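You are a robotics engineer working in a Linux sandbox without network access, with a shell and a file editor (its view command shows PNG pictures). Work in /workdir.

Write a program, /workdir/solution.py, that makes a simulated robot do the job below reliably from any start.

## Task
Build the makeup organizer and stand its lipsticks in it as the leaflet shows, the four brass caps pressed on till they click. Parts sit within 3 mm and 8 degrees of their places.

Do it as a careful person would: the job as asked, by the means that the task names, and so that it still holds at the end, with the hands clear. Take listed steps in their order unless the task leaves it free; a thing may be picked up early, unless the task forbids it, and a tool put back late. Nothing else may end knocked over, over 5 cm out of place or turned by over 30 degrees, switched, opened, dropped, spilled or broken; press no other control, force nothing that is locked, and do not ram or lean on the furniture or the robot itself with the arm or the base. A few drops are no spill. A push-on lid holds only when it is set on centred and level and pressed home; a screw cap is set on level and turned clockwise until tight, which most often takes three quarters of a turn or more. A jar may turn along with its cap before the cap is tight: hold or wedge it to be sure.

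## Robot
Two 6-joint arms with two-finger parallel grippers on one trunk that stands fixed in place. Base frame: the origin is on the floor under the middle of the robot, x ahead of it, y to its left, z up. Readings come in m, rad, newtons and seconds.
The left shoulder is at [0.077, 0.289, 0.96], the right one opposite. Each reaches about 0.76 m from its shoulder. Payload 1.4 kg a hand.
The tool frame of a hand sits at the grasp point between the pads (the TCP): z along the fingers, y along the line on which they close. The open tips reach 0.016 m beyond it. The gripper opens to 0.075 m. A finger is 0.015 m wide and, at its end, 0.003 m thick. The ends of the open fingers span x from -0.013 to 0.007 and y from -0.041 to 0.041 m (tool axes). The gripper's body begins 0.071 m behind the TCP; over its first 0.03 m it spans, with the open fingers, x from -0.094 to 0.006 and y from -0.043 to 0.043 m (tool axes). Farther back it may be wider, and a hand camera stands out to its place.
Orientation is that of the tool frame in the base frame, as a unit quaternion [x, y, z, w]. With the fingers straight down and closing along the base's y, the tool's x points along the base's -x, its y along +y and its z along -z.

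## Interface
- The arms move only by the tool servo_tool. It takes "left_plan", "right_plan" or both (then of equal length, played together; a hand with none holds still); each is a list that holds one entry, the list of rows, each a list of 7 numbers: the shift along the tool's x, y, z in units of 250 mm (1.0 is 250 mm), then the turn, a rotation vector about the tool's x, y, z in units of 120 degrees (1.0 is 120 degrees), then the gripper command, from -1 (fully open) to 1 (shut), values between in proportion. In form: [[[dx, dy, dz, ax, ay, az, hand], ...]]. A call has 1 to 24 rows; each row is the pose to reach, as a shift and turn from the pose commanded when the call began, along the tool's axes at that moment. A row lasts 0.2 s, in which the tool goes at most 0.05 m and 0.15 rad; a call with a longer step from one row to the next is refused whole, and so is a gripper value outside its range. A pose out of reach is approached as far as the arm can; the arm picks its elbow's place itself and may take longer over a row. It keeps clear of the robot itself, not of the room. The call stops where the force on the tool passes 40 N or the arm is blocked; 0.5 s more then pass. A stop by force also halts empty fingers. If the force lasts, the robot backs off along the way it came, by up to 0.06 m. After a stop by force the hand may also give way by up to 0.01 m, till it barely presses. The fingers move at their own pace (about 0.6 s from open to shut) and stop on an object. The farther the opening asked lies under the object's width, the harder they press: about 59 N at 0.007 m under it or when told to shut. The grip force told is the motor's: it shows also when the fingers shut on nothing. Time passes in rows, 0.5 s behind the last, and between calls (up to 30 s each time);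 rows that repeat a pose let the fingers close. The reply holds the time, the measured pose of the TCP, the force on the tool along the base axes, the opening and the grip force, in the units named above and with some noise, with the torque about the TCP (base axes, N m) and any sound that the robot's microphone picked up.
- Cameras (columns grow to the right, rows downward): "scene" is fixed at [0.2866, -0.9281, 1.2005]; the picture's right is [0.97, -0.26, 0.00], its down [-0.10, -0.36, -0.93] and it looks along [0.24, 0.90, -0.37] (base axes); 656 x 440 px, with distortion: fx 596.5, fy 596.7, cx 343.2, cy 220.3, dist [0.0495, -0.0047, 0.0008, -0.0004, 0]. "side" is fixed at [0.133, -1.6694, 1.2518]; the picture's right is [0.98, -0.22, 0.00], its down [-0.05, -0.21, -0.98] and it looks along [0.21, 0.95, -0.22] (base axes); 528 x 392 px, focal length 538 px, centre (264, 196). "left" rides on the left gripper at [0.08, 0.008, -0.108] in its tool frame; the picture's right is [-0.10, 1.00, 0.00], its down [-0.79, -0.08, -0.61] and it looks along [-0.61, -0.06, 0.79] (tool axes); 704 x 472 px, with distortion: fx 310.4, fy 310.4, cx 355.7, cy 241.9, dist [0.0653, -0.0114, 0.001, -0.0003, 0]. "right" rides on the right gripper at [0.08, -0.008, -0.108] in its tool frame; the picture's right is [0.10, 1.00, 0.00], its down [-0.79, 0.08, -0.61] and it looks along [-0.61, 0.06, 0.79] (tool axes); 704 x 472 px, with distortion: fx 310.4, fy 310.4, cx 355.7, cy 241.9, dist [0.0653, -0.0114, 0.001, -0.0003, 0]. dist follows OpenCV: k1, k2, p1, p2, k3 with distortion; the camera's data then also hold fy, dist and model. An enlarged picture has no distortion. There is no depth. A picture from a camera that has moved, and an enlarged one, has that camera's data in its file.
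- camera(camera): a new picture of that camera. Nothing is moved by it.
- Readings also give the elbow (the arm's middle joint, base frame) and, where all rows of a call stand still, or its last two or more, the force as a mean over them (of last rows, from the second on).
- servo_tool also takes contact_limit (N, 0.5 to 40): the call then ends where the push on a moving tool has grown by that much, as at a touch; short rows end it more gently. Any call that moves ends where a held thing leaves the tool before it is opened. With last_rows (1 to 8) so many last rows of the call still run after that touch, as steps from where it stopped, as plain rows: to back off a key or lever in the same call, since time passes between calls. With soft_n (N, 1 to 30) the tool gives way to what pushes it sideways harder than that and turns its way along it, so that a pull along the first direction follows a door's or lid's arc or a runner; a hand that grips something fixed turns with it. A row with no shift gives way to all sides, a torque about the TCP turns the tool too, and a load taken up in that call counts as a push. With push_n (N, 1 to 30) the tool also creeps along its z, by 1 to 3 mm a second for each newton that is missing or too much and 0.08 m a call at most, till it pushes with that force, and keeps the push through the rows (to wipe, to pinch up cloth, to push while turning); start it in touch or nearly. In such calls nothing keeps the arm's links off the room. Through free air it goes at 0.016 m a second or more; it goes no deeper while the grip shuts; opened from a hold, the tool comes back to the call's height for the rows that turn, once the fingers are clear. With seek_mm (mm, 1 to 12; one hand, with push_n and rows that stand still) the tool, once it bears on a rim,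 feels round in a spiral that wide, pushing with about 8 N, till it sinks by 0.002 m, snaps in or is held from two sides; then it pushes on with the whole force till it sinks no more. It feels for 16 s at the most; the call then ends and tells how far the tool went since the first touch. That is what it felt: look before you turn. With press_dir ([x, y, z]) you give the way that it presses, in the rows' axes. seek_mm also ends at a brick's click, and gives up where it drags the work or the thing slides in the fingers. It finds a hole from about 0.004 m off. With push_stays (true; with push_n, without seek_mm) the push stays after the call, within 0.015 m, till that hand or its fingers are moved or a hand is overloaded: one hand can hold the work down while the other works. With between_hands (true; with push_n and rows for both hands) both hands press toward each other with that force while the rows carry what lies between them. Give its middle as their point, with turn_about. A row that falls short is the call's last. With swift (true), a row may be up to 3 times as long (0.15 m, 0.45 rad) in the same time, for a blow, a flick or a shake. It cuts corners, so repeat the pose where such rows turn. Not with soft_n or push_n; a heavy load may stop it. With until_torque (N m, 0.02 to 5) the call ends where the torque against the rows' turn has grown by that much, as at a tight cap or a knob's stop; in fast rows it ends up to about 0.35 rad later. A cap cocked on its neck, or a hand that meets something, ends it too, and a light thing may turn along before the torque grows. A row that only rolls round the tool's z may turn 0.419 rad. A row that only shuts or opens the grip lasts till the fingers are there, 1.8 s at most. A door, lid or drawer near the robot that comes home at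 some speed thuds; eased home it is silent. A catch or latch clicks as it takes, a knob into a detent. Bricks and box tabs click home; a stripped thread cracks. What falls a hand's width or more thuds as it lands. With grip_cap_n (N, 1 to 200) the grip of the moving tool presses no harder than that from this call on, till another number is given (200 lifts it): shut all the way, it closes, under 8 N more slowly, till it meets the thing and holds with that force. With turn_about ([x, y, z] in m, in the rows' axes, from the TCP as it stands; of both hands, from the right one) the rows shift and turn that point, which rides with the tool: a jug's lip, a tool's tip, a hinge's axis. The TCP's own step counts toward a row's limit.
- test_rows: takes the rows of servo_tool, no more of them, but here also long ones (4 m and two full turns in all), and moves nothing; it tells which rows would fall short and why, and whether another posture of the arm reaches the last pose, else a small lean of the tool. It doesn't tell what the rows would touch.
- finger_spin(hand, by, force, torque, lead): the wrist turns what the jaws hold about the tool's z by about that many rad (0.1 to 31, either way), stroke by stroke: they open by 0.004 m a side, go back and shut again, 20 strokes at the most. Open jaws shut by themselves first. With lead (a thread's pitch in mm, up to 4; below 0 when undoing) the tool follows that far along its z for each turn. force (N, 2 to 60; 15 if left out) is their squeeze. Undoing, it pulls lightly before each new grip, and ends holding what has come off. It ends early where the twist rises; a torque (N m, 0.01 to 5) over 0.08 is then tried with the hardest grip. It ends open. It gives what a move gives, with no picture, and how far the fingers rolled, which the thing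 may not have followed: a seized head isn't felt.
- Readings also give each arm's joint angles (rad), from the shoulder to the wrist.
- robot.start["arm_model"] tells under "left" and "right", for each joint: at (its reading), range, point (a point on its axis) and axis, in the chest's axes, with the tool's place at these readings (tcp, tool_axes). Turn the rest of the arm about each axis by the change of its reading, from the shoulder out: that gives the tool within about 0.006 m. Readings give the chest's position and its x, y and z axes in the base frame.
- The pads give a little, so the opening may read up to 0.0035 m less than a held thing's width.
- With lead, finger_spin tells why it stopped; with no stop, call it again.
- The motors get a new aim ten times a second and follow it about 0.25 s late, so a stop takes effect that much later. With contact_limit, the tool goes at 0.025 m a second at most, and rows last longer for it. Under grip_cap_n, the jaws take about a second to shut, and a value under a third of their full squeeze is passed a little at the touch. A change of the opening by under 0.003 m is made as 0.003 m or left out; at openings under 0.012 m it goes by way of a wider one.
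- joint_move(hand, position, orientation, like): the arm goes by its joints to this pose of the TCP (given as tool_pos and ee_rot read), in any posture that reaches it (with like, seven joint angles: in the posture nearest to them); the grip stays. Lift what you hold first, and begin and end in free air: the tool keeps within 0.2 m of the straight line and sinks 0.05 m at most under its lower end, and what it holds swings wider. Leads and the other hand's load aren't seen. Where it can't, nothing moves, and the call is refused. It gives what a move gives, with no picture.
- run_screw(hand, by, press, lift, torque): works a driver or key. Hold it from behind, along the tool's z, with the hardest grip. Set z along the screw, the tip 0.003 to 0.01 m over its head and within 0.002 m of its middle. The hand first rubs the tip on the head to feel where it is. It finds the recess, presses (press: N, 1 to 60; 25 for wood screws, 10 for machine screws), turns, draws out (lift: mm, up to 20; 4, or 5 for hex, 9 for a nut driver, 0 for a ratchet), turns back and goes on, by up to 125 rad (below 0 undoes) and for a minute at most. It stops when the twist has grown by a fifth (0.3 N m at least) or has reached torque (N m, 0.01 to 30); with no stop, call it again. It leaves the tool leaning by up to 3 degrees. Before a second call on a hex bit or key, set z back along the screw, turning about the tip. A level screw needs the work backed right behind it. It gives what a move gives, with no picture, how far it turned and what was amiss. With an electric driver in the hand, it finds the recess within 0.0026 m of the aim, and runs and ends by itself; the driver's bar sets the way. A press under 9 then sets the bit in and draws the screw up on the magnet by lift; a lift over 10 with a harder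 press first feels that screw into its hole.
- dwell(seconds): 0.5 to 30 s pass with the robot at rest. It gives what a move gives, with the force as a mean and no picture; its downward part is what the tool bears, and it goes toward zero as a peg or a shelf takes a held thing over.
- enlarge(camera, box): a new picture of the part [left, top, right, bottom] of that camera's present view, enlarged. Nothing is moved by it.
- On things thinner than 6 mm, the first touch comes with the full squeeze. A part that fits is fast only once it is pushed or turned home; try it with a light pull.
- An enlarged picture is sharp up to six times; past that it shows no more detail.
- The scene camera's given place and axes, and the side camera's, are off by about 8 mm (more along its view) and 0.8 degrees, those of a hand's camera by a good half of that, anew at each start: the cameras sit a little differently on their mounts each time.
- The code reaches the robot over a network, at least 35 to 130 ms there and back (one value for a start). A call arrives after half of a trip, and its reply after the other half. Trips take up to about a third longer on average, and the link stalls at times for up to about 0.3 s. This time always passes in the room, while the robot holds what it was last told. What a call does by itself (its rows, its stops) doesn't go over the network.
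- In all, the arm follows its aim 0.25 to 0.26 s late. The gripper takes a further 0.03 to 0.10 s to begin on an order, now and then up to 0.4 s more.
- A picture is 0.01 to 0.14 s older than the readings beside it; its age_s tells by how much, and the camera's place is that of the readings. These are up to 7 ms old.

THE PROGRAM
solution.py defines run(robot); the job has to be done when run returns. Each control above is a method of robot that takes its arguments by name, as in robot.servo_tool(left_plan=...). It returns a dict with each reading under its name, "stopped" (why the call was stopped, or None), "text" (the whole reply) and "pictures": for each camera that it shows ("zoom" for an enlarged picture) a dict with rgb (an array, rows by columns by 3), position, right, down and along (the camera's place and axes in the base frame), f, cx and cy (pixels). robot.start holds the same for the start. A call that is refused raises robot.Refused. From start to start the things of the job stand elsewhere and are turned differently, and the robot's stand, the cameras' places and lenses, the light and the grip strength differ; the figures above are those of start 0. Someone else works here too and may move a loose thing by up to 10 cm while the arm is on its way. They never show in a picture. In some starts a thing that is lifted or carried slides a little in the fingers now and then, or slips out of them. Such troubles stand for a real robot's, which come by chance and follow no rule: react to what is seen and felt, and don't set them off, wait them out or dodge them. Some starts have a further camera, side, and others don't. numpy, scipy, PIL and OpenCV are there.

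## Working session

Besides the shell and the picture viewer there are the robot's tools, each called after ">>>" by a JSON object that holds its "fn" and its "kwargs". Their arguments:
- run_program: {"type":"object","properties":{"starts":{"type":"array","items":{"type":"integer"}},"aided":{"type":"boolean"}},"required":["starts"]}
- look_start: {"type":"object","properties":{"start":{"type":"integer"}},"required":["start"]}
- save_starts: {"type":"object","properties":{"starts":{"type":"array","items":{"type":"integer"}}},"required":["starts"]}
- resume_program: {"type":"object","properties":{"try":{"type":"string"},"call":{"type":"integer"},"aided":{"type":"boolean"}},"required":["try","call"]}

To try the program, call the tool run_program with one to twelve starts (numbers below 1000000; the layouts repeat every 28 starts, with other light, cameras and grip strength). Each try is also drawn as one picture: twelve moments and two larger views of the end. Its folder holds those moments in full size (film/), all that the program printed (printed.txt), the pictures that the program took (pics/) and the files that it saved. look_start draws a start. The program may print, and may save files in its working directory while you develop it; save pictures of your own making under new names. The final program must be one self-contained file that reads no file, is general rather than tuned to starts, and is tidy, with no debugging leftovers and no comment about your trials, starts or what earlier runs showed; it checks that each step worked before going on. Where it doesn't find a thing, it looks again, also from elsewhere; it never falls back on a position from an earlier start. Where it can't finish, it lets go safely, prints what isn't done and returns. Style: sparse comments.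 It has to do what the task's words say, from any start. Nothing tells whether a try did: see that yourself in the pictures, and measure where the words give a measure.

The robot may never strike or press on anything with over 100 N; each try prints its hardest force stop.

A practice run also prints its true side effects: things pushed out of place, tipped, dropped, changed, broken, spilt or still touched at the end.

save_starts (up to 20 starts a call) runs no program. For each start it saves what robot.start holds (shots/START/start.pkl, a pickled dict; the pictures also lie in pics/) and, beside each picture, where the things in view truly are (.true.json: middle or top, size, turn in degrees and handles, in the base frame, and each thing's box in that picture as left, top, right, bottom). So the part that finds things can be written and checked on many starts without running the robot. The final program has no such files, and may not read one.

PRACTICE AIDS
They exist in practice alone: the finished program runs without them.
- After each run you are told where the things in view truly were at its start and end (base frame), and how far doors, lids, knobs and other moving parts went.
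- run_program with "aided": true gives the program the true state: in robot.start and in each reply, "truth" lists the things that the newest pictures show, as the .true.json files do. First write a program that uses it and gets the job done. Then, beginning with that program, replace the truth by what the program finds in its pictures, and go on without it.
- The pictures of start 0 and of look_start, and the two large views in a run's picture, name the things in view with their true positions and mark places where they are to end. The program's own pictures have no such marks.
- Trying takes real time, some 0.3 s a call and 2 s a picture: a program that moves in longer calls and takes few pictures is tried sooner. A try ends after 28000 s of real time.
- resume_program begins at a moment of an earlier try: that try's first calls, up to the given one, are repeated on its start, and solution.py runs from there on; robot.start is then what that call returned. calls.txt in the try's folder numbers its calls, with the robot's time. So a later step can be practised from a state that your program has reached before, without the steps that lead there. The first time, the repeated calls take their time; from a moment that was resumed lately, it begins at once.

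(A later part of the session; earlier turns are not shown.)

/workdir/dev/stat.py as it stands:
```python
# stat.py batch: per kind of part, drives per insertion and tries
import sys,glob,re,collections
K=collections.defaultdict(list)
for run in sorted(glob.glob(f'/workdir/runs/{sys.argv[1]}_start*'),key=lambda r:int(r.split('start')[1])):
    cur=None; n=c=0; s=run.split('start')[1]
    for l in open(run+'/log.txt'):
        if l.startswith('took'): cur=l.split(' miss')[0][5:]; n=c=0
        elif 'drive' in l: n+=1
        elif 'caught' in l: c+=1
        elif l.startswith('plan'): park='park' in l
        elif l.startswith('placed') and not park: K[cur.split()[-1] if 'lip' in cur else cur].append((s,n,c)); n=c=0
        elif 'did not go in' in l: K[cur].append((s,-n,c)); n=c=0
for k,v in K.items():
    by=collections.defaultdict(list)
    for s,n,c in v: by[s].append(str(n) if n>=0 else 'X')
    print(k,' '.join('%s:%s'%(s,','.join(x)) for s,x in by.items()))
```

```bash
cd /workdir; sed -n 1,300p dev/src/f_plan.py
```

```text
# ---------------------------------------------------------------- grasps, routes and places to set things down

PAD = np.array([-1, 0, 8]) * MM
TILTS = (-40, -28, -15, 0, 10, 20, 28, 35, 42, 47, 51, 54, 57, 61, 65, 70, 75)
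SKEWS = np.array([(a * side, lean) for a in range(0, 57, 8) for side in (1, -1) for lean in (0, 9.5, -9.5)][3:]) * DEG
SITES = np.reshape(np.meshgrid(np.arange(.4, .57, .02), np.arange(-.18, .25, .02), np.arange(0, 360, 10) * DEG), (3, -1)).T
HAULS = np.array([[spin(min(k / 3, 1) * angle * DEG) @ mm(0, max(k / 3 - 1, 0) * shift, 0)
                   for angle in range(-48, 49, 12) for shift in range(-150, 151, 25)] for k in range(7)])
RUNWAY = Shape('table', [(-100, 100, -205, -65, 0, 100)], pitch=50.)
WORKSPACE = np.vstack([RUNWAY.hull, BASE.hull * [1.2, 1.4, 1]])
BULGES = np.array([(-44, 0, -166), (80, 0, -115)]) * MM
ROOM = 15 * MM


def distances(moving, things, cap):
    """Least distance, up to cap, of each thing from the moving shapes at each of their poses."""
    centres, radii = np.array([apply(T, A.centre) for A, T in moving]), np.array([[A.radius] for A, _ in moving])
    D = np.full((len(things), centres.shape[1]), cap)
    for row, (_, B, TB) in zip(D, things):
        back = inv(TB)
        for (A, TA), near in zip(moving, B.outside(apply(back, centres)) < radii + cap):
            near = np.flatnonzero(near)
            if len(near):
                T, margin = back @ TA[near], (A is PALM) * (-.6 if B is TABLETOP else 3) * MM
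                for P, Q, T in ((A, B, T), (B, A, inv(T))):
                    X = (T[:, :3].reshape(-1, 4) @ np.c_[P.cloud, np.ones(len(P.cloud))].T).reshape(len(T), 3, -1)
                    rough = np.maximum(abs(X - Q.centre[:, None]) - (Q.high - Q.centre)[:, None], 0)
                    rough = np.einsum('ijk,ijk->ik', rough, rough)
                    i, j = np.nonzero(rough < cap ** 2)
                    np.minimum.at(row, near[i], np.maximum(Q.distance(X[i, :, j]), np.sqrt(rough[i, j])) - margin)
    return D


class Grips:
    """Tool poses on a part: a row for each way to hold it, a column for each turn under which the part looks the same.

    A pinch gives x, y, the height of the fingertips, the bearing of the tool's tilt, the width and a cost.
    """

    def __init__(self, shape, turns, squeeze, weight, pinches):
        x, y, z, yaw, width, cost, tilt = np.transpose([(*pinch, tilt) for pinch in pinches for tilt in TILTS])
        z = z + 8 * (abs(np.cos(tilt * DEG)) + abs(np.sin(tilt * DEG)))
        T, width = tool_pose(np.c_[x, y, z] * MM, yaw, tilt) @ pose(-PAD), width * MM
        free = distances(hand(T, width + 8 * MM), [(None, shape, I4)], 3 * MM)[0] > 1.5 * MM
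        self.T, self.width = spin(np.arange(turns) * 2 * np.pi / turns) @ T[free, None], width[free]
        self.cost = (cost + ((tilt - 12) / 42) ** 2)[free]
        self.opening, self.release = np.minimum(self.width + 17 * MM, OPEN), np.maximum(self.width + 8 * MM, 12.5 * MM)
        self.squeeze, self.weight, self.rise = squeeze, weight, (shape.high[2] - z[free] * MM).clip(0, .02) + .03


def both_ways(x, y, z, yaw, width, cost):
    return [(x, y, z, yaw + half, width, cost) for half in (0, 180)]


GRIPS = {
    BASE: Grips(BASE, 1, 200, 0, [p for x in (0, -40, 40, -75, 75) for p in both_ways(x, 60.25, 19, 0, 6.5, abs(x) / 60)]),
    WALL: Grips(WALL, 2, 200, .35, [(0, y, 36, 90, 8, abs(y) / 80) for y in (0, -20, 20, -36)]),
    DECK: Grips(DECK, 1, 200, 2.3, [p for pinch in (
        (.55, -14, 12, 90, 6.9, 0), (-24, 15.45, 12, 0, 4.1, .2), (-24, -43.45, 12, 0, 4.1, .8), (-60, 15.45, 12, 0, 4.1, 2),
        (-84.55, -14, 12, 90, 6.9, 2.5), (0, 46, 10.5, 0, 16.2, 1), (55, 46, 10.5, 0, 16.2, 2.5), (-55, 46, 10.5, 0, 16.2, 2.5),
        (-70, 15.45, 14, 0, 4.1, 3))
        for p in both_ways(*pinch)]),
    CAP: Grips(CAP, 24, 200, .1, [(0, 0, 3, 0, 14, 0), (-2, 0, 5.7, 0, 14, 3)]),
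    DRAWER: Grips(DRAWER, 1, 200, .7, [p for s in (1, -1) for p in both_ways(43.6 * s, -26, 28, 90, 2.8, .2)
                                      + both_ways(24 * s, -45.1, 28, 0, 2.8, .2) + both_ways(43.6 * s, 8, 28, 90, 2.8, .3)]
                  + both_ways(0, 60.3, 28, 0, 2.8, .3)),
    LONG: Grips(LONG, 2, 200, .1, [(x, 0, 23, 0, 3, abs(x) / 80) for x in (0, -28, 28)]),
    SHORT: Grips(SHORT, 2, 200, .05, [(0, y, 24, 90, 3, 0) for y in (-15, 15)]),
    CUP: Grips(CUP, 24, 18, .6, [(0, 0, 53, 0, 50, 0), (-4, 0, 59, 0, 50, 3)]),
    MIRROR: Grips(MIRROR, 1, 200, 1.2, [p for x in (0, -25, 25, -48, 48) for p in both_ways(x, 0, 90, 0, 5, abs(x) / 60)]),
}
GRIPS.update({shape: Grips(shape, 24, 25, .25, [(0, 0, 58, 0, 20, 0), (-5, 0, 60, 0, 20, 4)]) for shape in LIPSTICKS})
KNOB_PUSH = Grips(DRAWER, 1, 30, 0, [(0, -78, 12, 90 + a, 0, abs(np.sin(a * DEG))) for a in range(0, 360, 30)])
KNOB_PUSH.T[:, 0, 1, 3] += distances(hand(KNOB_PUSH.T[:, 0], 0 * KNOB_PUSH.width), [(None, DRAWER, I4)], .02)[0]
KNOB_PUSH.release = KNOB_PUSH.width


class Seat:
    """Where a part is to end, and its play there. It goes in against the z of the axes: it may catch from the mouth on,
    and is let go short of the end. The way lists its offsets as it comes. All in mm and degrees."""

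    def __init__(self, parent, T, mouth=0, play=(30, 30, .2, .2, .2, 30), short=0, clear=0, axes=I4, way=None):
        self.parent, self.T, self.mouth, self.play, self.short, self.axes = parent, T, mouth * MM, play, short * MM, axes
        way = pose(np.array(way or [(0, 0, max(mouth, clear) + 16), (0, 0, short)]) * MM)
        self.way = np.concatenate([between(a, b, [0, .5]) for a, b in zip(way, way[1:])] + [way[-1:]])

    def pose(self):
        return (self.parent.pose() if self.parent else I4) @ self.T

    def poses(self):
        return pose(self.way[:, :3, 3] @ self.pose()[:3, :3].T) @ self.pose()


class Move:
    """A planned move. T is the tool in the part's frame as the fingers begin to close, G once they hold it."""

    def __init__(self, arm, body, row, T, G, opening, seat=None, in_way=()):
        self.arm, self.body, self.row, self.T, self.G, self.opening = arm, body, row, T, G, opening
        self.seat, self.in_way, self.grips, self.G_put = seat, in_way, GRIPS[body.shape], G
        self.origin, self.returns = None, 0

    def holding(self):
        width = self.grips.width[self.row]
        return max(width - 4.5 * MM, .6 * MM) < self.arm.gap < width + 3 * MM

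    def ground(self):
        """The patches of the table over which the hand and the part come low."""
        way = self.seat.poses()
        patches = [np.vstack([apply(T, shape.hull) for shape, T in hand(tool, OPEN)])
                   for tool in (self.body.pose() @ self.T, *way[[0, -1]] @ self.G_put)]
        patches = [P[P[:, 2] < TABLE + .11] for P in patches + [apply(way, self.body.shape.hull).reshape(-1, 3)]]
        return [P for P in patches if len(P)]


class Planner(Scene):
    def __init__(self, robot):
        super().__init__(robot)
        base, deck = self.base, self.deck
        self.steps = [self.walls, [deck], self.caps, self.drawers, [self.long], self.shorts, [self.cup, self.mirror], self.lipsticks]
        self.seats = dict(zip(sum(self.steps, []), [
            *(Seat(base, mm(x, 0, 8), 6, (.5, .5, 1.5, 1.5, 4, .5), clear=24) for x in GROOVES),
            Seat(base, mm(0, 0, 64), 16, (.5, .5, .4, .3, .3, .3)),
            *(Seat(base, mm(x, y, 72), 8, (.3, .3, .3, .5, .5, 30)) for x, y in RODS),
            *(Seat(base, mm(x, -5.4, 15.2), 122, (1, 10, .5, 1, .5, 1.5), 56, axes=turn(EX * 90 * DEG),
                   way=[(0, -140, 14), (0, -128, 0), (0, -56, 0)]) for x in (50, -50)),
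            Seat(deck, mm(-42, -14, 8), 22, (.3, .3, .3, 1, .3, .3)),
            *(Seat(deck, mm(-42 + x, -14, 8), 34, (.3, .3, .3, .5, 1, 5)) for x in (14.4, -14.4)),
            Seat(deck, mm(58, -12, 8), 9.6, (.5, .5, .3, .5, .5, 30)), Seat(deck, mm(0, 46, 8), 16, (.5, .3, .3, 1.5, .3, .3)),
            *(Seat(deck, mm(-42 + x, -28.4, 8), 34, (4, 4, .2, .3, .3, 30), way=[(0, -28, 56), (0, 0, 46), (0, 0, 0)])
              for x in (-28.9, 0, 28.9))]))
        self.reserved, self.future, self.jobs, self.workloads = [], [], [], np.full(len(SITES) + 1, np.nan)
        self.rack_home, self.failed, self.ignored, self.done = I4, [], [], set()

    def obstacles(self, arm=None, skip=()):
        things = [(b, b.shape, b.pose()) for b in self.bodies if b.known and b not in (*skip, *self.ignored)]
        for other in self.arms if arm else ():
            if other is not arm:
                things += [(other, shape, T) for shape, T in other.solids(other.q, other.gap)]
        things += [(None, SHOULDER, pose(other.shoulder)) for other in self.arms]
        return things + self.future + [(None, PEDESTAL, I4), ('table', TABLETOP, I4)]

    def movable(self, body):
        """Whether a thing in the way can be set aside."""
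        return body in self.caps + self.lipsticks + self.drawers + [self.cup] and body.parent is None

    def effort(self, arm, T, exact=False):
        """Joint angles for the tool poses, and a cost that grows toward the arm's limits."""
        pieces = np.array_split(T.reshape(-1, 4, 4), T.size // 200000 + 1)
        q, room = (np.concatenate(x) for x in zip(*(arm.solve(piece, 2 * exact) for piece in pieces)))
        q, room = q.reshape(*T.shape[:-2], 6), room.reshape(T.shape[:-2])
        room = np.minimum(room, 6 * (PEDESTAL.outside(apply(T, BULGES)).min(-1) - .04))
        return q, np.where(room > 0, .1 / (abs(room) + .04), np.inf)

    def holds(self, body):
        """Tool poses on the body before and after closing, openings and costs, by grasp and variant.

        The plates in the mirror's rack face the robot, where a wrist can't line up with them. The fingers close askew
        on these, which turns the rack and leans the plate in its slot.
        """
        grips = GRIPS[body.shape]
        if body.parent is not self.racks[1]:
            return grips.T, grips.T, np.outer(grips.opening, np.ones(grips.T.shape[1])), grips.cost[:, None] / 2
        G, (angle, lean) = np.repeat(grips.T, len(SKEWS), 1), np.tile(SKEWS, (grips.T.shape[1], 1)).T
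        upright, pinch = inv(body.pose()) @ level(body.pose()), pose(apply(G, PAD) * EX)
        T = upright @ pinch @ spin(angle) @ inv(pinch) @ turn(np.outer(lean, EX)) @ G
        opening = grips.opening[:, None] + .03 * abs(np.tan(angle)) + 2 * abs(apply(T, PAD)[..., 1])
        cost = grips.cost[:, None] / 2 + abs(angle) + 2 * abs(lean)
        return T, G, np.minimum(opening, OPEN), np.where(opening < OPEN + 6 * MM, cost, np.inf)

    def conflicts(self, D, things, near):
        """Cost of each column of distances, and the things that are in the way."""
        hit = D < np.array([[1.2 * MM if t[0] in near else 12 * MM if t[0] in (self.leaflet, None) else 5 * MM] for t in things])
        price = np.array([[2.5 if self.movable(t[0]) else np.inf] for t in things])
        tight = np.array([[t[0] in self.lipsticks + self.walls] for t in things]) * (1 - D / (5 * MM)).clip(0) * 2
        return np.where(hit, price, .5 * (1 - D / ROOM) ** 3 + tight).sum(0), [[t[0] for t, h in zip(things, c) if h] for c in hit.T]

    def unseen(self, point, eyes, body):
        """From which of the eyes something other than the body hides the point."""
        return hidden(point, eyes, [(b, b.shape, b.pose(), 0) for b in self.bodies if b.known and b is not body], np.zeros((0, 3)))

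    def assess(self, arm, body, seat=None, grips=None):
        """For each grasp, the cost of taking the body where it is, or of bringing it to the seat, and what is in the way."""
        grips = grips or GRIPS[body.shape]
        if seat:
            way, T, gaps, cost = seat.poses(), grips.T, np.outer(grips.release, np.ones(grips.T.shape[1])), grips.cost[:, None] / 2
        else:
            way, (T, G, gaps, cost) = lifted(body.pose(), [.03, .015, 0]), self.holds(body)
        cost = cost + np.array([[self.failed.count((arm, body, row))] for row in range(len(T))])
        T = way[:, None, None] @ T
        q, effort = self.effort(arm, np.concatenate([T, [lifted(T[-1], grips.rise[:, None])]]), True)
        cost = cost + effort.max(0)
        things = self.obstacles(None, self.family(body) if seat else [body])
        near = self.family(self.base) + self.family(body.parent or body) * (not seat) + ['table']
        order, found, in_way = np.argsort(cost), np.full_like(cost, np.inf), {}
        for batch in np.split(order[:, :40], [2, 6, 16], 1):
            i, j = np.nonzero(np.take_along_axis(cost, batch, 1) < found.min(1, keepdims=True) - .4)
            j = batch[i, j]
            if not len(i):
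                break
            D = distances(arm.solids(q[:, i, j].reshape(-1, 6), np.tile(gaps[i, j], len(q))), things, ROOM)
            D = D.reshape(len(things), len(q), -1).min(1)
            if seat:
                mouth = apply(seat.pose() @ seat.axes, EZ * (seat.mouth + 3 * MM))
                cost[i, j] += 2.5 * self.unseen(mouth, (T[-1, i, j] @ arm.mount)[:, :3, 3] + mouth - way[-1, :3, 3], body)
                part = distances([(body.shape, way)], things, ROOM).min(1, keepdims=True)
                D = np.minimum(D, np.where([[t[0] in near] for t in things], ROOM, part))
            elif body.parent is self.racks[1]:
                swing, rack = level(T[-1, i, j] @ inv(G[i, j])) @ inv(level(way[-1])), self.family(body.parent)
                swept = distances([(b.shape, swing @ b.pose()) for b in rack if b.known], things, ROOM) + 3 * MM
                closed = distances(hand(inv(swing) @ T[-1, i, j], grips.width[i]), things, ROOM)
                D = np.minimum(D, np.where([[t[0] in rack] for t in things], closed, np.where([[t[0] == 'table'] for t in things], ROOM, swept)))
            extra, hits = self.conflicts(D, things, near)
            found[i, j] = cost[i, j] + extra
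            in_way.update(zip(zip(i, j), hits))
        return found, in_way

    def free_ground(self, body, patches=(), lanes=()):
        """Distance of each cell of the table from its edge and the patches, and from that and the movable things too."""
        taken = np.array([~self.table_mask()] * 2, np.uint8)
        outlines = [(self.movable(b), apply(b.pose(), b.shape.hull)) for b in self.bodies if b.known and b not in self.family(body)]
        for soft, P in outlines + [(False, P) for P in patches] + [(True, P) for P in lanes]:
            for layer in taken[int(soft):]:
                cv2.fillConvexPoly(layer, cv2.convexHull(cells(P)), 1)
        return [(cv2.distanceTransform(1 - layer, cv2.DIST_L2, 5) - 1) * CELL for layer in taken]

    def elbow_room(self, maps, shape, T):
        """The least value of each map under the shape at each pose."""
        ground = np.linspace(shape.low, shape.high, int(shape.radius / .012) + 2)
        least = np.full((len(maps), *T.shape[:-2]), np.inf)
        for x in ground[:, 0]:
            u = cells(apply(T, np.array([(x, y, shape.centre[2]) for y in ground[:, 1]])))
            least = np.minimum(least, [chart[u[..., 1], u[..., 0]].min(-1) for chart in maps])
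        return least

    def parks(self, body):
        """Poses at which the body could be set down, and their costs."""
        grips = GRIPS[body.shape]
        yaws = np.arange(0, 360, 30) * DEG if grips.T.shape[1] < 3 else [0]
        x, y, yaw = np.reshape(np.meshgrid(np.arange(.3, .69, .025), np.arange(-.65, .7, .025), yaws), (3, -1))
        T = pose(np.c_[x, y, np.full(len(x), TABLE)]) @ spin(yaw)
        patches = self.reserved + [apply(self.base.pose(), WORKSPACE)]
        patches += [apply(b.pose(), b.shape.hull * [1.3, 20, 1]) for b in [self.mirror] if b.parent is self.racks[1]]
        lanes = []
        for b in self.bodies:
            if b.known and b is not body and b in self.seats and b.parent is None:
                p = b.pose()[:3, 3]
                out = (p - self.arms[int(p[1] < 0)].shoulder) * [1, 1, 0]
                lanes.append(np.array([p, p - unit(out) * np.clip(np.linalg.norm(out) - .42, 0, .2)]))
        hard, soft = self.elbow_room(self.free_ground(body, patches, lanes), body.shape, T)
        cost = np.where(hard > .012, 2.5 * (soft < .012) + (1 - np.minimum(soft / .07, 1)) ** 2 * 1.5, np.inf)
        cost += np.linalg.norm(T[:, :3, 3] - body.pose()[:3, 3], axis=1) + RANDOM.uniform(0, .1, len(T))
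        order = np.argsort(cost)[:np.isfinite(cost).sum()]
        order = order[np.sort(np.unique(np.c_[x // .05, y // .05, yaw][order], axis=0, return_index=True)[1])][:900]
        return T[order], cost[order]

    def plan(self, body, aside=False):
        """The next move of the body toward its seat, by way of the table if need be; or one that sets it aside."""
        grips, seat = GRIPS[body.shape], self.seats[body]
        take = [self.assess(arm, body) for arm in self.arms]
        put = [self.assess(arm, body, seat) for arm in self.arms]
        if body is self.long and body.parent is self.mirror.parent is self.racks[1]:
            outlook = np.tile(self.mirror_outlook(), 2)
            take = [(cost + outlook, in_way) for cost, in_way in take]
        first, last = (np.array([cost.min(1) for cost, _ in table]) for table in (take, put))
        best = np.inf if aside else (first + last).min()
        if best > 4.5 and body.shape not in PLATES:
            places, price = self.parks(body)
            lowest = np.min([apply(T, shape.hull)[..., 2].min(-1) for shape, T in hand(grips.T[:, 0], grips.opening)], 0)
            C = np.array([self.effort(arm, places[:, None, None] @ grips.T)[1].min(2) for arm in self.arms]).swapaxes(0, 1)
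            C, exact, onward = C + np.where(lowest > -.3 * MM, grips.cost / 2, np.inf), {}, np.minimum(last, 4) if aside else last
            for _ in range(12 * bool(len(places))):
                ahead, left = onward, np.full(len(places), np.inf)
                for _ in range(3):
                    left = np.minimum(left, (C + ahead).min((1, 2)) + price + 2)
                    ahead = (C + left[:, None, None]).min(0)
                totals = (C + first).min((1, 2)) + left
                k = totals.argmin()
                if totals[k] >= best or k in exact:
                    break
                park = Seat(None, places[k], clear=14)
                exact[k] = park, [self.assess(arm, body, park) for arm in self.arms]
                refined = np.array([cost.min(1) for cost, _ in exact[k][1]])
                alike = (abs(places - places[k]).max((1, 2)) < .03) & [m not in exact for m in range(len(places))]
                C[alike], C[k] = np.maximum(C[alike], np.minimum(refined, C[alike] + 1)), refined
            for k in exact:
                if (C[k] + first).min() + left[k] < best:
                    (seat, put), best, last = exact[k], (C[k] + first).min() + left[k], C[k]
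        if not np.isfinite(best):
            raise Trouble(f'no way to move the {body.name}')
        a, row = np.unravel_index((first + last).argmin(), first.shape)
        i, j = take[a][0][row].argmin(), put[a][0][row].argmin()
        move = Move(self.arms[a], body, row, *(x[row, i] for x in self.holds(body)[:3]), seat, take[a][1][row, i] + put[a][1][row, j])
        move.G_put = grips.T[row, j]
        log('plan', body.name, self.arms[a].name, 'row', row, 'tilt %.0f' % (np.arccos(-grips.T[row, 0, 2, 2]) / DEG), 'skew %.0f %.0f' % tuple(twist(move.T @ inv(move.G))[[5, 3]] / DEG), 'cost %.1f %.1f %.1f' % (first[a, row], last[a, row], best), 'seat' if seat.parent else 'park %s %.0f' % (seat.T[:2, 3], heading(seat.T) / DEG), [b.name for b in move.in_way])
        return move

    def mirror_outlook(self):
        """For each skew with which the long divider may be taken, a guess at the cost of then fitting the mirror."""
```

```bash
cd /workdir; sed -n 301,560p dev/src/f_plan.py; nproc; free -g; df -h /workdir | tail -1
```

```text
        mirror, pivot, angles = self.mirror, level(self.long.pose()), np.unique(SKEWS[:, 0])
        T, _, _, cost = self.holds(mirror)
        T = (pivot @ spin(angles) @ inv(pivot) @ mirror.pose())[:, None, None] @ T
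        costs = [(self.effort(arm, T)[1] + cost).min(2) + self.assess(arm, mirror, self.seats[mirror])[0].min(1) for arm in self.arms]
        return np.interp(SKEWS[:, 0], angles, np.min(costs, (0, 2)).clip(0, 10))

    def in_base(self, body):
        seat = self.seats[body]
        return seat.T if seat.parent is self.base else self.seats[self.deck].T @ seat.T

    def list_jobs(self, urgent):
        """For each seat and arm: the tool's ways to the seat in the base's frame, what it costs to get the part so,
        the tool's poses in getting it, and the cost of a way round by a regrasp or another move of the base."""
        built, away = [(None, BASE, I4)], self.family(self.base)
        for step in self.steps:
            left, away = [b for b in step if b not in self.done], away + step
            takes = {b: self.takes(b, away) for b in left if b.known and b not in self.family(self.base)}
            jobs = [(b, GRIPS[b.shape], self.in_base(b) @ self.seats[b].way[[0, -1]]) for b in left]
            jobs += [(b, KNOB_PUSH, self.in_base(b) @ pose([[0, -.07, 0], [0, 0, 0]])) for b in left if b.shape is DRAWER]
            for body, grips, way in jobs:
                T = way[:, None, None] @ grips.T[:, ::1 + grips.T.shape[1] // 12]
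                gaps = np.broadcast_to(grips.release[:, None], T.shape[:3]).ravel()
                free = distances(hand(T.reshape(-1, 4, 4), gaps), built, 3 * MM).min(0).reshape(T.shape[:3]).min(0) > 1.5 * MM
                detour = 50 if body in urgent else 20 if body.parent is self.racks[0] else 9 if body.parent else 5 if body is self.deck else 2.5
                for k, arm in enumerate(self.arms):
                    cost, tools = np.zeros(len(free)), np.zeros((0, 4, 4))
                    if body in takes and grips is not KNOB_PUSH:
                        cost = np.min([takes[b][k].min(1) for b in takes if b.shape is body.shape], 0)
                        tools = self.best_holds(body, takes[body][k:k + 1]) if detour > 5 else tools
                    i, j = np.nonzero(free)
                    pick = np.argsort(cost[i] + RANDOM.uniform(0, 6, len(i)))[:200]
                    pick = np.r_[pick[:40], thin(len(i), 40)]
                    yield arm, T[:, i[pick], j[pick]], cost[i[pick]], grips.cost[i[pick]] / 2, tools, detour
            built += [(None, b.shape, self.in_base(b)) for b in step if b.shape is not CAP]

    def workload(self, B):
        """For each pose of the base, the cost of bringing the parts to their seats."""
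        costs, organizer = [], [(None, BASE, I4), (None, DECK, self.seats[self.deck].T)]
        for arm, T, take, hold, tools, detour in self.jobs:
            take = take + 50 * self.barred(tools, organizer, B)[:, None] if len(tools) else take
            put = self.effort(arm, B[:, None, None] @ T)[1].max(1) * 2 + hold
            costs.append((put + np.minimum(take, detour)).min(1, initial=25 + detour))
        return np.minimum(costs[::2], costs[1::2]).sum(0) + 50 * (.455 - B[:, 0, 3]).clip(0)

    def plan_site(self, bother, urgent):
        """A better place for the base and the move that drags it there by one of its parts, if there is one."""
        if urgent or not self.jobs:
            self.jobs, self.workloads[:] = list(self.list_jobs(urgent)), np.nan
        base, now = self.base, level(self.base.pose())
        shift = np.r_[[[0, 0, 0]], SITES - [*now[:2, 3], heading(now)]]
        shift[:, 2] = wrap(shift[:, 2])
        sites = np.flatnonzero(abs(shift[:, 2]) < 100 * DEG)
        shift = shift[sites] * np.linspace(0, 1, 7)[:, None, None]
        paths = pose(shift * [1, 1, 0]) @ now @ spin(shift[..., 2])
        room = self.elbow_room(self.free_ground(base)[:1], BASE, paths)[0]
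        free = (room.min(0) >= min(room[0, 0], 3 * MM)) & (room[-1] > 4 * MM) | (sites == 0)
        paths, shift, sites = paths[:, free], shift[-1, free], sites[free]
        cost = (1 - np.minimum(room[-1, free] / .05, 1)) ** 2 * 2 + (sites > 0) * bother + abs(shift) @ [4, 4, 1]
        swept = {}
        for body in self.bodies:
            if body.known and body not in self.family(base) + [self.deck]:
                P = apply(body.pose(), body.shape.hull if self.movable(body) else body.shape.cloud)
                in_runway = RUNWAY.outside(apply(inv(paths[-1]), P)).min(1) < (.04 if body is self.leaflet else 6 * MM)
                in_runway &= not self.done.issuperset(self.drawers)
                swept[body] = self.movable(body) & (BASE.outside(apply(inv(paths), P[thin(len(P), 40)])).min((0, 2)) < 8 * MM)
                cost += (in_runway | swept[body]) * (1.2 if self.movable(body) else 25)
        for body in [b for b in self.bodies if b.known and self.movable(b) and b.pose()[0, 3] > .55 and self.ease(b) > 15]:
            tools = self.best_holds(body, self.takes(body, self.family(base) + self.family(self.racks[1]) + self.walls))
            if len(tools):
                cost += 100 * self.barred(tools, [(None, BASE, I4)], paths[-1]) + 15 * self.barred(tools, [(None, DECK, mm(0, 0, 64))], paths[-1])
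        self.workloads[0] = np.nan
        new = np.isnan(self.workloads[sites]) & ((cost < cost.min() + 25) | (sites == 0))
        self.workloads[sites[new]] = self.workload(paths[-1, new])
        cost += np.nan_to_num(self.workloads[sites], nan=np.inf)
        best, choice, order = cost[0], None, np.argsort(cost)[:150]
        for part in [b for b in self.family(base) if b.shape in (BASE, WALL, DECK) and b.known]:
            T, G, opening, _ = self.holds(part)
            for arm in self.arms:
                first, in_way = self.assess(arm, part)
                tools = (paths[2::2, order] @ inv(now) @ part.pose())[:, :, None, None] @ T
                totals = cost[order, None, None] + (self.effort(arm, tools)[1].max(0) + first) / 2
                for flat in np.argsort(totals.ravel())[:30]:
                    k, i, j = np.unravel_index(flat, totals.shape)
                    if totals[k, i, j] >= best:
                        break
                    path, things = paths[:, order[k]], self.obstacles(None, self.family(base))
                    q, effort = self.effort(arm, path @ inv(now) @ part.pose() @ T[i, j], True)
                    D = distances(arm.solids(q, opening[i, j]), things, ROOM).min(1, keepdims=True)
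                    extra, hit = self.conflicts(D, things, ['table'])
                    if totals[k, i, j] + extra[0] / 2 < best and np.isfinite(effort).all():
                        best = totals[k, i, j] + extra[0] / 2
                        choice = Move(arm, part, i, T[i, j], G[i, j], opening[i, j], Seat(None, path[-1] @ inv(now) @ part.pose()),
                                      [b for b in swept if swept[b][order[k]]] + in_way[i, j] + hit[0]), path
        log('site: stay %.1f best %.1f ideal %.1f' % (cost[0], best, cost[order[0]]), *([choice[0].arm.name, choice[0].body.name, choice[1][-1, :2, 3], round(heading(choice[1][-1]) / DEG), [b.name for b in choice[0].in_way]] if choice else []))
        return choice

    def ease(self, body):
        """The least cost of taking the body; for a plate, with a grasp that also brings it to its seat."""
        costs = [self.assess(arm, body)[0].min(1) for arm in self.arms]
        if body.shape in PLATES:
            costs = [cost + self.assess(arm, body, self.seats[body])[0].min(1) if cost.min() < np.inf else cost
                     for arm, cost in zip(self.arms, costs)]
        return np.min(costs)

    def takes(self, body, ignored):
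        """The costs of the arms' grasps of the body, were the ignored things not there."""
        self.ignored = ignored
        costs = np.array([self.assess(arm, body)[0] for arm in self.arms])
        self.ignored = []
        return costs

    def best_holds(self, body, costs):
        """The tool's poses in the few grasps that cost least."""
        _, i, j = np.unravel_index(np.argsort(costs.ravel())[:min((costs < 15).sum(), 4)], costs.shape)
        return body.pose() @ self.holds(body)[0][i, j]

    def barred(self, tools, parts, places):
        """Whether the parts, standing at each of the places, are in the way of all the tool poses."""
        T = (inv(places)[:, None] @ tools).reshape(-1, 4, 4)
        return (distances(hand(T, .035), parts, 8 * MM).min(0).reshape(len(places), -1) < 6 * MM).all(1)

    def prospects(self, wanted, places):
        """A quick guess at the cost of taking the wanted thing, with the mirror's rack at each of the places."""
        rack = self.racks[1]
        family = [b for b in self.family(rack) if b.known]
        parts = [(b, b.shape, inv(rack.pose()) @ b.pose()) for b in family if b is not wanted]
        if wanted not in family:
            tools = self.best_holds(wanted, self.takes(wanted, family))
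            return np.where(self.barred(tools, parts, places) if len(tools) else np.ones(len(places)), np.inf, 2)
        T, G, opening, cost = self.holds(wanted)
        i, j = np.nonzero(abs(heading(T @ inv(G))) < 4 * DEG)
        T = inv(rack.pose()) @ wanted.pose() @ T[i, j]
        free = distances(hand(T, opening[i, j]), parts + [(None, TABLETOP, inv(rack.pose()))], 3 * MM).min(0) > 1.2 * MM
        i, j, tools = i[free], j[free], places[:, None] @ T[free]
        cost = cost[i, j] + np.min([self.effort(arm, tools)[1] + self.assess(arm, wanted, self.seats[wanted])[0].min(1)[i] for arm in self.arms], 0)
        best = np.arange(len(places))[:, None], np.argsort(cost)[:, :5]
        things = [t for t in self.obstacles(None, family)[:-1] if not self.movable(t[0])]
        clear = distances(hand(tools[best].reshape(-1, 4, 4), .02), things, 8 * MM).min(0) > 5 * MM
        return np.where(clear.reshape(len(places), -1), cost[best], np.inf).min(1, initial=np.inf)

    def plan_rack(self, wanted):
        """The move that drags the mirror's rack by the mirror to where the wanted thing is easier to take, if any.

        The rack is turned and then pushed square to the mirror, since that would slide along its slot.
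        """
        rack, mirror, saved = self.racks[1], self.mirror, self.belief.save()
        family, (T, G, opening, _) = [b for b in self.family(rack) if b.known], self.holds(mirror)
        things, now, options = self.obstacles(None, family), rack.pose(), []
        ground = self.free_ground(rack, [apply(self.base.pose(), RUNWAY.hull)] * (self.drawers[0] not in self.done))[:1]
        for arm in self.arms:
            first, in_way = self.assess(arm, mirror)
            for i, j in zip(*np.unravel_index(np.argsort(first.ravel())[:min(np.isfinite(first).sum(), 60)], first.shape)):
                held = level(mirror.pose() @ T[i, j] @ inv(G[i, j]))
                paths = held @ HAULS @ inv(level(mirror.pose())) @ now
                tools = held @ HAULS @ inv(held) @ mirror.pose() @ T[i, j]
                change = twist(inv(now) @ paths[-1])
                cost = (first[i, j] + self.effort(arm, tools[2::2])[1].max(0)) / 2 + abs(change) @ [8, 8, 0, 0, 0, .5]
                cost[self.elbow_room(ground, MIRROR_RACK, paths[-1])[0] < 0] += 3
                keys = np.rint(change / [.015, .015, 1, 1, 1, 8 * DEG]) @ [1, 1e2, 0, 0, 0, 1e4]
                options += [(cost[k], keys[k], arm, i, j, paths[:, k], tools[:, k], in_way[i, j]) for k in np.flatnonzero(cost < np.inf)]
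        places = {option[1]: option[5][-1] for option in options}
        guesses = dict(zip(places, self.prospects(wanted, np.array(list(places.values()))))) if places else {}
        best, choice, needs = min(self.ease(wanted) - 1, 40), None, {}
        for cost, key, arm, i, j, path, tools, in_way in sorted(options, key=lambda option: option[0] + guesses[option[1]])[:1500]:
            if cost + guesses[key] >= best or len(needs) > 8:
                break
            if cost + needs.get(key, 0) >= best:
                continue
            q, effort = self.effort(arm, tools, True)
            swept = distances([(b.shape, path @ inv(now) @ b.pose()) for b in family], things, ROOM).min(1, keepdims=True) + 2 * MM
            swept[-1] = ROOM
            D = np.minimum(swept, distances(arm.solids(q, 0 * q[:, 0]), things, ROOM).min(1, keepdims=True))
            extra, hit = self.conflicts(D, things, ['table'])
            cost += extra[0]
            if cost + guesses[key] < best and effort.max() < np.inf and wanted not in in_way + hit[0]:
                if key not in needs:
                    rack.put(None, path[-1], 0)
                    needs[key] = self.ease(wanted)
                    self.belief.restore(saved)
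                if cost + needs[key] < best:
                    goal = Seat(None, path[-1] @ inv(now) @ mirror.pose())
                    best, choice = cost + needs[key], (Move(arm, mirror, i, T[i, j], G[i, j], opening[i, j], goal, in_way + hit[0]), path)
        log('rack for', wanted.name, 'now %.1f best %.1f tried %d of %d/%d' % (self.ease(wanted), best, len(needs), np.isfinite(list(guesses.values())).sum(), len(places)), *([choice[0].arm.name, twist(inv(now) @ choice[1][-1])[[0, 1, 5]] / [MM, MM, DEG], 'skew %.0f' % (heading(inv(now) @ choice[1][0]) / DEG), [b.name for b in choice[0].in_way]] if choice else []))
        return choice

    def shut_in(self, site):
        """The loose things that can be taken now, but no longer once the organizer stands at the site."""
        def takeable(body):
            return min(self.assess(arm, body)[0].min() for arm in self.arms) < 12

        found, saved = [], self.belief.save()
        for body in [b for b in self.bodies if b.known and self.movable(b) and b.pose()[0, 3] > site[0, 3] - .1]:
            self.base.put(None, site, 0)
            parts = [self.deck] + [self.cup, self.mirror] * (body.shape in LIPSTICKS)
            self.future = [(self.base, b.shape, site @ self.in_base(b)) for b in parts]
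            later = takeable(body)
            self.future = []
            self.belief.restore(saved)
            if not later and takeable(body):
                found.append(body)
        return found

    def viewpoints(self, body):
        """Arms and tool poses that show the body's place from different sides."""
        point, things = apply(body.pose(), body.shape.centre), self.obstacles()
        T = tool_pose(point, *np.reshape(np.meshgrid(np.arange(0, 360, 20), (8, 22, 36, 50, 62)), (2, -1)))
        T = np.concatenate([T @ mm(0, 0, -back) for back in (125, 175)])
        eyes, costs = (T @ self.arms[0].mount)[:, :3, 3], []
        for arm in self.arms:
            q, effort = self.effort(arm, T, True)
            costs.append(np.where(distances(arm.solids(q, OPEN), things, .03).min(0) > .02, effort, np.inf))
        costs = np.array(costs) + 4 * self.unseen(point + EZ * body.shape.high[2] * .3, eyes, body)
        while np.isfinite(costs.min()):
            a, k = np.unravel_index(costs.argmin(), costs.shape)
            yield self.arms[a], T[k]
            costs[:, unit(eyes - point) @ unit(eyes[k] - point) > np.cos(25 * DEG)] = np.inf

    def route(self, arm, goal):
        """Joint angles by which the arm gets to the goal, keeping as clear as the two ends allow."""
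        things, gap = self.obstacles(arm, self.family(arm.held) if arm.held else ()), max(arm.gap, arm.opening)
        ends = np.array([arm.q, goal])
        tools = arm.chain(ends)[6]

        def clearance(q):
            return distances(arm.solids(q, gap, arm.held), things, 25 * MM)

        def raised(T, height, lean=0.):
            out = unit((T[:3, 3] - arm.shoulder) * [1, 1, 0])
            T = pose(T[:3, 3] + EZ * height) @ turn(np.cross(out, EZ) * lean) @ pose(R=T[:3, :3])
            return arm.solve(T, 1)[0].clip(LOW + [0, .05, .3, .05, .3, .05], HIGH - [0, .05, .45, .05, .3, .05])

        def options():
            yield []
            for h in (.025, .05, .08, .12, .17):
                yield [raised(T, top + h - T[2, 3]) for T in tools]
            for h, lean in itertools.product((.1, .16, .22, .28), (0, .35)):
                yield [raised(tools[0], .05), *(raised(T, top + h - T[2, 3], lean) for T in tools), raised(tools[1], .05)]
            for _ in range(50):
                yield [raised(pose(RANDOM.normal(size=3) * size) @ T, h, RANDOM.normal() * size * 6) for T, size, h in
                       zip(tools[[0, 0, 1, 1]], (.015, .06, .06, .015), (.04, .16, .16, .04))]

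        at_ends, top, best = clearance(ends), tools[:, 2, 3].max(), (-np.inf, None)
        for via in options():
            via = np.array([arm.q, *via, goal])
            travel = np.r_[0, np.cumsum(np.linalg.norm(np.diff(via, axis=0) * [.5, .4, .4, .25, .25, .12], axis=1))]
            s = np.linspace(0, travel[-1], int(travel[-1] / .014) + 3)
            needed = np.minimum(np.minimum(at_ends[:, :1] + .08 * s, at_ends[:, 1:] + .08 * s[::-1]) - 1.5 * MM, 20 * MM)
            q = np.column_stack([np.interp(s, travel, x) for x in via.T])
            best = max(best, ((clearance(q) - needed).min(), via[1:]), key=lambda option: option[0])
            if best[0] >= 0:
                break
        if best[0] < -6 * MM:
            raise Trouble(f'no free route for the {arm.name} arm')
        return best[1]
2
               total        used        free      shared  buff/cache   available
Mem:               3           0           3           0           0           3
Swap:              0           0           0
/dev/vda        252G   11G   71G  13% /
```

```bash
cd /workdir; cat dev/l.sh; grep -n "TROUBLE\|SKIP\|EVENT" runs/029_start13/log.txt | cut -c1-160 | head -40; echo; grep -n "TROUBLE\|SKIP\|EVENT" runs/029_start0/log.txt | cut -c1-200 | head -20; python dev/stat.py 029
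```

```text
# l.sh run [from to]: the log between two call numbers
awk -v a=${2:-0} -v b=${3:-99999} '/picture|CHECKPOINT/{n=$2} n>=a&&n<=b&&!/guess|sense|  look|picture|in hand|fingers|^missing|^leaflet|^END|CHECKPOINT/{print n": "$0}' /workdir/runs/$1/log.txt | sed -E 's/ sd \[.*//; s/([0-9]\.[0-9])[0-9]+/\1/g; s/ +/ /g' | cut -c1-150
240:TROUBLE the cap is not where it was
338:TROUBLE the wall is not where it was
346:TROUBLE the wall is not where it was
510:TROUBLE a part is not to be found
550:TROUBLE a part is not to be found
591:TROUBLE a part is not to be found
633:TROUBLE a part is not to be found
634:SKIP ['cap', 'cap', 'cap', 'cap']
651:TROUBLE the base is not where it was
662:TROUBLE the base is not where it was
693:TROUBLE the base is not where it was
704:TROUBLE the base is not where it was
718:SKIP ['drawer', 'drawer']
722:TROUBLE the long divider is not where it was
733:TROUBLE the long divider is not where it was
741:TROUBLE the long divider is not where it was
749:TROUBLE the long divider is not where it was
750:SKIP ['long divider']
754:TROUBLE the short divider is not where it was
762:TROUBLE the short divider is not where it was
879:TROUBLE the mirror has moved
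962:TROUBLE the orange lipstick is not where it was
1023:TROUBLE the orange lipstick is not where it was
1154:TROUBLE the purple lipstick is not where it was
1364:TROUBLE the purple lipstick is not where it was
1382:TROUBLE the purple lipstick is not where it was
1392:TROUBLE the purple lipstick is not where it was
1393:SKIP ['red lipstick', 'purple lipstick', 'orange lipstick']

411:TROUBLE the cap is not where it was
528:TROUBLE the drawer is not shut
616:TROUBLE the right arm was stopped: out of reach
624:TROUBLE the right arm was stopped: out of reach
627:TROUBLE the right arm was stopped: out of reach
633:TROUBLE the left arm was stopped: out of reach
634:SKIP ['drawer']
wall 0:4,5,10 1:6,13,16 3:6,7,13 4:11,11,6 5:X,38,4,6 6:6,4,5 9:12,11,13 10:47,12,11 11:5,5,5 13:5,13,12 14:8,13,6 15:6,28,54,37
deck 0:4 1:3 3:2,4 4:7 5:1,4 6:1,2 9:1,1 10:5 11:10 13:3 14:4 15:4
cap 0:2,2,2,3 1:2,2,2,2 3:2,2,7,4 4:2,2,2,4 5:3,2,2,3 10:2,2,4,3 11:2,2,8,3 14:2,8,2,1 15:2,2,4,7
drawer 0:10,16 1:9,10 3:1,1 4:9,9 5:8,9 10:9,20 11:15,10 13:2,1 14:19,9 15:52,11
long divider 0:26 1:13 3:9 4:65 5:8 10:5 11:5 14:27 15:8
short divider 0:6,6 1:6,6 3:137,24 4:15,8 5:X,X,X,9,X,X,X,2,X,163,X,X,X 10:6,5 11:50,6 13:6,12 14:7,116 15:6,14
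cup 0:3 1:3 3:3 4:3 5:3 10:3 11:3 13:2 14:3 15:3
mirror 0:7 1:X,X,X,X,X 3:12 4:13 10:14 11:9 13:6 14:7 15:20
lipstick 0:5,5,4 1:5 3:5,5,4,3 4:6,5,5 10:5,4,6 11:5,5,5,5 13:6,4,5,6,4,4,6 14:5,5,6 15:5,5,5,4,8
```

```bash
cd /workdir; sed -n 1,400p runs/029_start13/log.txt | grep -v "guess\|sense\|picture\|drive" | cut -c1-170 | sed -n 1,150p | awk 'NR<25 || NR>60' | head -110; ls runs/029_start13 | grep -v "^ck\|^o[0-9]\|^snap"
```

```text
  fingers 1 [ 6.49  2.84 12.19 -0.11  0.3  -0.05]
  fingers 2 [ 6.68  2.7  12.24 -0.17  0.24 -0.08]
  look left base 0.94/615 deck 0.90/364 cap 0.85/28
  look left deck 0.85/546
  look left base 0.89/268 deck 0.73/280 purple l 0.64/54
  fingers 1 [ 2.4   1.76 -3.65 -0.11  0.12 -0.01]
  look right base 0.84/285 deck 0.57/359 drawer 0.65/299 drawer 0.05/5 mirror r 0.60/16 long div 0.83/2 mirror 0.60/2 red lips 0.48/9 purple l 0.74/75 orange l 0.64/71 ca
  fingers 2 [ 2.53  1.66 -3.54 -0.12  0.08 -0.02]
  look right base 0.83/614 deck 0.68/351 mirror r 0.56/140 long div 0.78/113 mirror 0.70/173 red lips 0.72/91 purple l 0.71/109
  look right wall rac 0.26/1 mirror r 0.58/122 wall 0.61/2 long div 0.72/100 mirror 0.59/149 red lips 0.80/29
  look right base 0.83/278 wall rac 0.60/214 mirror r 0.53/85 wall 0.78/87 wall 0.78/85 wall 0.75/77 short di 0.87/41 short di 0.79/46 long div 0.77/76 mirror 0.64/53 red
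  look scene base 0.68/314 deck 0.63/233 drawer 0.61/115 drawer 0.70/81 wall rac 0.66/131 mirror r 0.69/90 wall 0.76/41 wall 0.89/43 wall 0.81/55 short di 0.88/30 short d
  look side base 0.48/102 deck 0.58/47 drawer 0.68/53 drawer 0.70/30 wall rac 0.73/63 mirror r 0.73/43 wall 0.46/21 wall 0.75/22 wall 0.74/29 short di 0.74/20 short di 0.
leaflet [ 0.69 -0.1  -1.63] 202.4281758889556
leaflet [ 0.71 -0.11 -1.55] 9553.924255371094
missing []
missing []
missing []
missing []
CHECKPOINT 22  cpu 21 rss 260
site: stay 191.7 best 34.0 ideal 32.1 left base [ 0.42 -0.04] 170 ['drawer', 'purple lipstick', 'orange lipstick', 'cap', 'purple lipstick']
plan orange lipstick right row 4 tilt 10 skew 0 0 cost 0.2 0.2 7.0 park [ 0.38 -0.52] 0 []
  look right base 0.94/111 drawer 0.60/53 orange l 0.54/88 cap 0.63/37 cap 0.61/52
  look right base 0.84/373 drawer 0.55/177 drawer 0.65/20 purple l 0.72/27 orange l 0.59/119 cap 0.60/48 cap 0.80/33 cap 0.66/54
  look left base 0.90/499 deck 0.89/105 drawer 0.79/42 mirror r 0.24/11 mirror 0.82/36 purple l 0.53/112 cap 0.73/23 cap 0.58/9
   watch [ 1.39 -1.46 31.14 -0.01 -0.37 -0.  ] sd [5.23 4.04 0.42 0.27 0.14 2.39]
   passed 2 [-0.34  0.08 -0.71  0.04  0.28  0.15]
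  look left base 0.94/438 deck 0.91/107 drawer 0.83/43 mirror r 0.09/5 mirror 0.47/12 purple l 0.55/126 cap 0.75/22 cap 0.50/18
placed purple lipstick [ 1.48  0.91 -0.08 -0.2   0.06  0.  ]
CHECKPOINT 88  cpu 73 rss 278
site: stay 191.1 best 29.3 ideal 28.6 left base [ 0.42 -0.04] 170 ['cap']
plan cap right row 5 tilt 20 skew 0 0 cost 0.5 0.4 4.3 park [ 0.4 -0.6] 0 []
  look right base 0.62/139 drawer 0.54/27 cap 0.70/49
  look right base 0.75/31 cap 0.68/44
took cap miss 1.5 gap 12.8 58.7
   in hand [-1.17  0.02  0.3  -0.01 -0.31  0.01]
  look right base 0.68/76 cap 0.79/22
   in hand [-2.06  0.07  0.43 -0.11 -2.19  0.15]
  look right orange l 0.47/142 cap 0.80/25
   faint orange lipstick
   watch [-1.24  0.58 32.11 -0.14  0.14  0.  ] sd [4.44 4.   0.67 0.93 0.96 2.56]
   passed 2 [-0.2   0.57 -1.41  0.29  0.03  0.  ]
  look right orange l 0.46/144 cap 0.67/43
   faint orange lipstick
placed cap [-1.31  1.61 -0.07 -0.01  0.    0.  ]
CHECKPOINT 112  cpu 88 rss 278
site: stay 191.1 best 28.1 ideal 27.4 left base [ 0.42 -0.04] 170 []
  look left base 0.90/445 wall rac 0.63/46 mirror r 0.49/79 wall 0.50/20 wall 0.62/23 wall 0.72/14 long div 0.65/31 mirror 0.76/78 cup 0.35/8 red lips 0.77/44 orange l 0.
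  look left base 0.92/471 wall rac 0.68/40 mirror r 0.48/77 wall 0.55/19 wall 0.67/23 wall 0.78/15 long div 0.62/36 mirror 0.79/74 cup 0.34/6 red lips 0.74/27 orange l 0.
took base miss 1.3 gap 5.9 59.1
dragged base [ 4.81 17.24 -0.23  0.58 -1.22 -5.7 ]
  look left base 0.84/417 wall rac 0.83/115 mirror r 0.47/30 wall 0.84/169 wall 0.89/86 wall 0.78/61 mirror 0.80/43 red lips 0.60/2 cap 0.72/53 cap 0.74/43
  look scene base 0.70/283 deck 0.66/239 drawer 0.61/97 drawer 0.61/46 wall rac 0.69/136 mirror r 0.68/76 wall 0.78/42 wall 0.89/42 wall 0.82/54 short di 0.88/28 short di
now at [ 0.41 -0.06  0.74] 163.17864509069514
CHECKPOINT 132  cpu 96 rss 278
site: stay 24.9 best 24.9 ideal 24.9
plan wall right row 4 tilt 10 skew 0 0 cost 0.2 0.2 0.3 seat []
  look right base 0.66/48 wall rac 0.64/394 wall 0.72/128 wall 0.77/115 wall 0.80/138 short di 0.79/75 short di 0.83/84 cap 0.66/25 cap 0.70/36
  look right base 0.65/27 wall rac 0.61/423 wall 0.70/123 wall 0.76/116 wall 0.81/144 short di 0.77/80 short di 0.82/87 cap 0.06/2 cap 0.73/42
took wall miss 1.3 gap 7.1 59.2
   in hand [-1.55  0.01 -0.34  0.   -0.27 -0.  ]
  look right base 0.64/35 wall rac 0.62/407 wall 0.72/125 wall 0.78/114 wall 0.70/112 short di 0.80/76 short di 0.82/85 cap 0.71/19 cap 0.72/42
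   in hand [-0.68 -0.3  -4.36 -0.27 -1.01  0.05]
  look right base 0.82/318 wall 0.64/104 cap 0.59/41
   watch [ 1.48 -3.78 38.07  0.25 -0.51 -0.29] sd [0.15 0.29 0.84 0.24 0.13 0.16]
  look right base 0.55/176 wall 0.57/26
   watch [ 0.66 -6.24 12.45 -3.53  0.16  0.3 ] sd [0.2  0.57 0.91 0.63 0.17 0.18]
  look scene base 0.81/492 wall 0.82/156 cap 0.75/53
   scene [ 0.34 -6.04 10.59 -2.87  0.49  0.01] sd [0.1  0.23 0.23 0.18 0.11 0.08]
   passed 2 [ 4.25  0.15  3.11  0.   -2.91  0.06]
   passed 0 [-1.18 -0.36  2.86  0.09 -2.81  0.27]
   passed 2 [-1.08 -0.58  0.49 -0.05 -1.5  -0.01]
   passed 2 [ 0.04 -0.68  1.06  0.09 -0.47  0.21]
   caught 2 [ 0.45 -0.71  1.21  0.1  -0.24  0.25]
  look right base 0.80/213 wall 0.65/30 cap 0.53/13
placed wall [-0.3   0.22  2.21 -0.19 -0.52  0.54]
CHECKPOINT 160  cpu 108 rss 278
site: stay 25.0 best 25.0 ideal 25.0
plan cap right row 22 tilt 20 skew 0 0 cost 2.2 1.8 7.5 park [ 0.48 -0.52] 0 []
  look right base 0.79/435 drawer 0.53/5 wall 0.39/96 red lips 0.51/149 cap 0.60/23 cap 0.62/50 cap 0.70/40
TROUBLE the cap is not where it was
  look right base 0.96/103
  look right wall 0.95/3 red lips 0.72/28
  look right base 0.88/58 wall 0.64/12 wall 0.61/1 cap 0.53/21
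  look left base 0.79/506 deck 0.81/528 drawer 0.70/81 wall rac 0.78/86 mirror r 0.75/55 wall 0.84/88 wall 0.94/47 wall 0.74/79 short di 0.51/21 short di 0.92/3 long div 
    out of the left arm's reach
  look left deck 0.87/548
  look left deck 0.77/301 drawer 0.71/261 drawer 0.86/186 purple l 0.72/92
    out of the left arm's reach
    out of the left arm's reach
  look left base 0.85/166 deck 0.82/493 drawer 0.41/136 purple l 0.54/89
   refit drawer
  look left base 0.85/477 wall rac 0.78/95 wall 0.86/72 wall 0.91/41 wall 0.63/131 short di 0.64/37 short di 0.68/26 cup 0.60/110 orange l 0.77/58 cap 0.58/17 cap 0.83/23
    out of the left arm's reach
  look left deck 0.78/282 drawer 0.63/248
  look left base 0.90/460 deck 0.69/154 drawer 0.66/279 drawer 0.78/279 mirror r 0.68/50 wall 0.90/43 long div 0.89/47 mirror 0.53/57 red lips 0.78/31 purple l 0.82/16
  look right base 0.91/104 red lips 0.65/36
  look right mirror r 0.32/7 mirror 0.93/37
  look right deck 0.67/26 purple l 0.74/33
  look right base 0.89/67 wall rac 0.62/41 wall 0.64/30 wall 0.54/24 cap 0.64/34
  look right base 0.98/40 wall 0.72/14
  look right wall rac 0.64/76 short di 0.89/54 short di 0.66/6
CHECKPOINT 215  cpu 130 rss 278
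  look left base 0.80/507 deck 0.80/525 drawer 0.72/80 wall rac 0.81/86 mirror r 0.77/49 wall 0.87/91 wall 0.94/39 wall 0.78/81 short di 0.53/13 long div 0.84/38 mirror 0
    out of the left arm's reach
  look left deck 0.84/550
  look left deck 0.76/292 drawer 0.64/265 drawer 0.81/190 purple l 0.73/92
    out of the left arm's reach
    out of the left arm's reach
  look left base 0.94/159 deck 0.81/487 drawer 0.53/140 purple l 0.53/82
calls.txt
film
film.png
log.txt
pics
printed.txt
solution.py
tape.pkl
```

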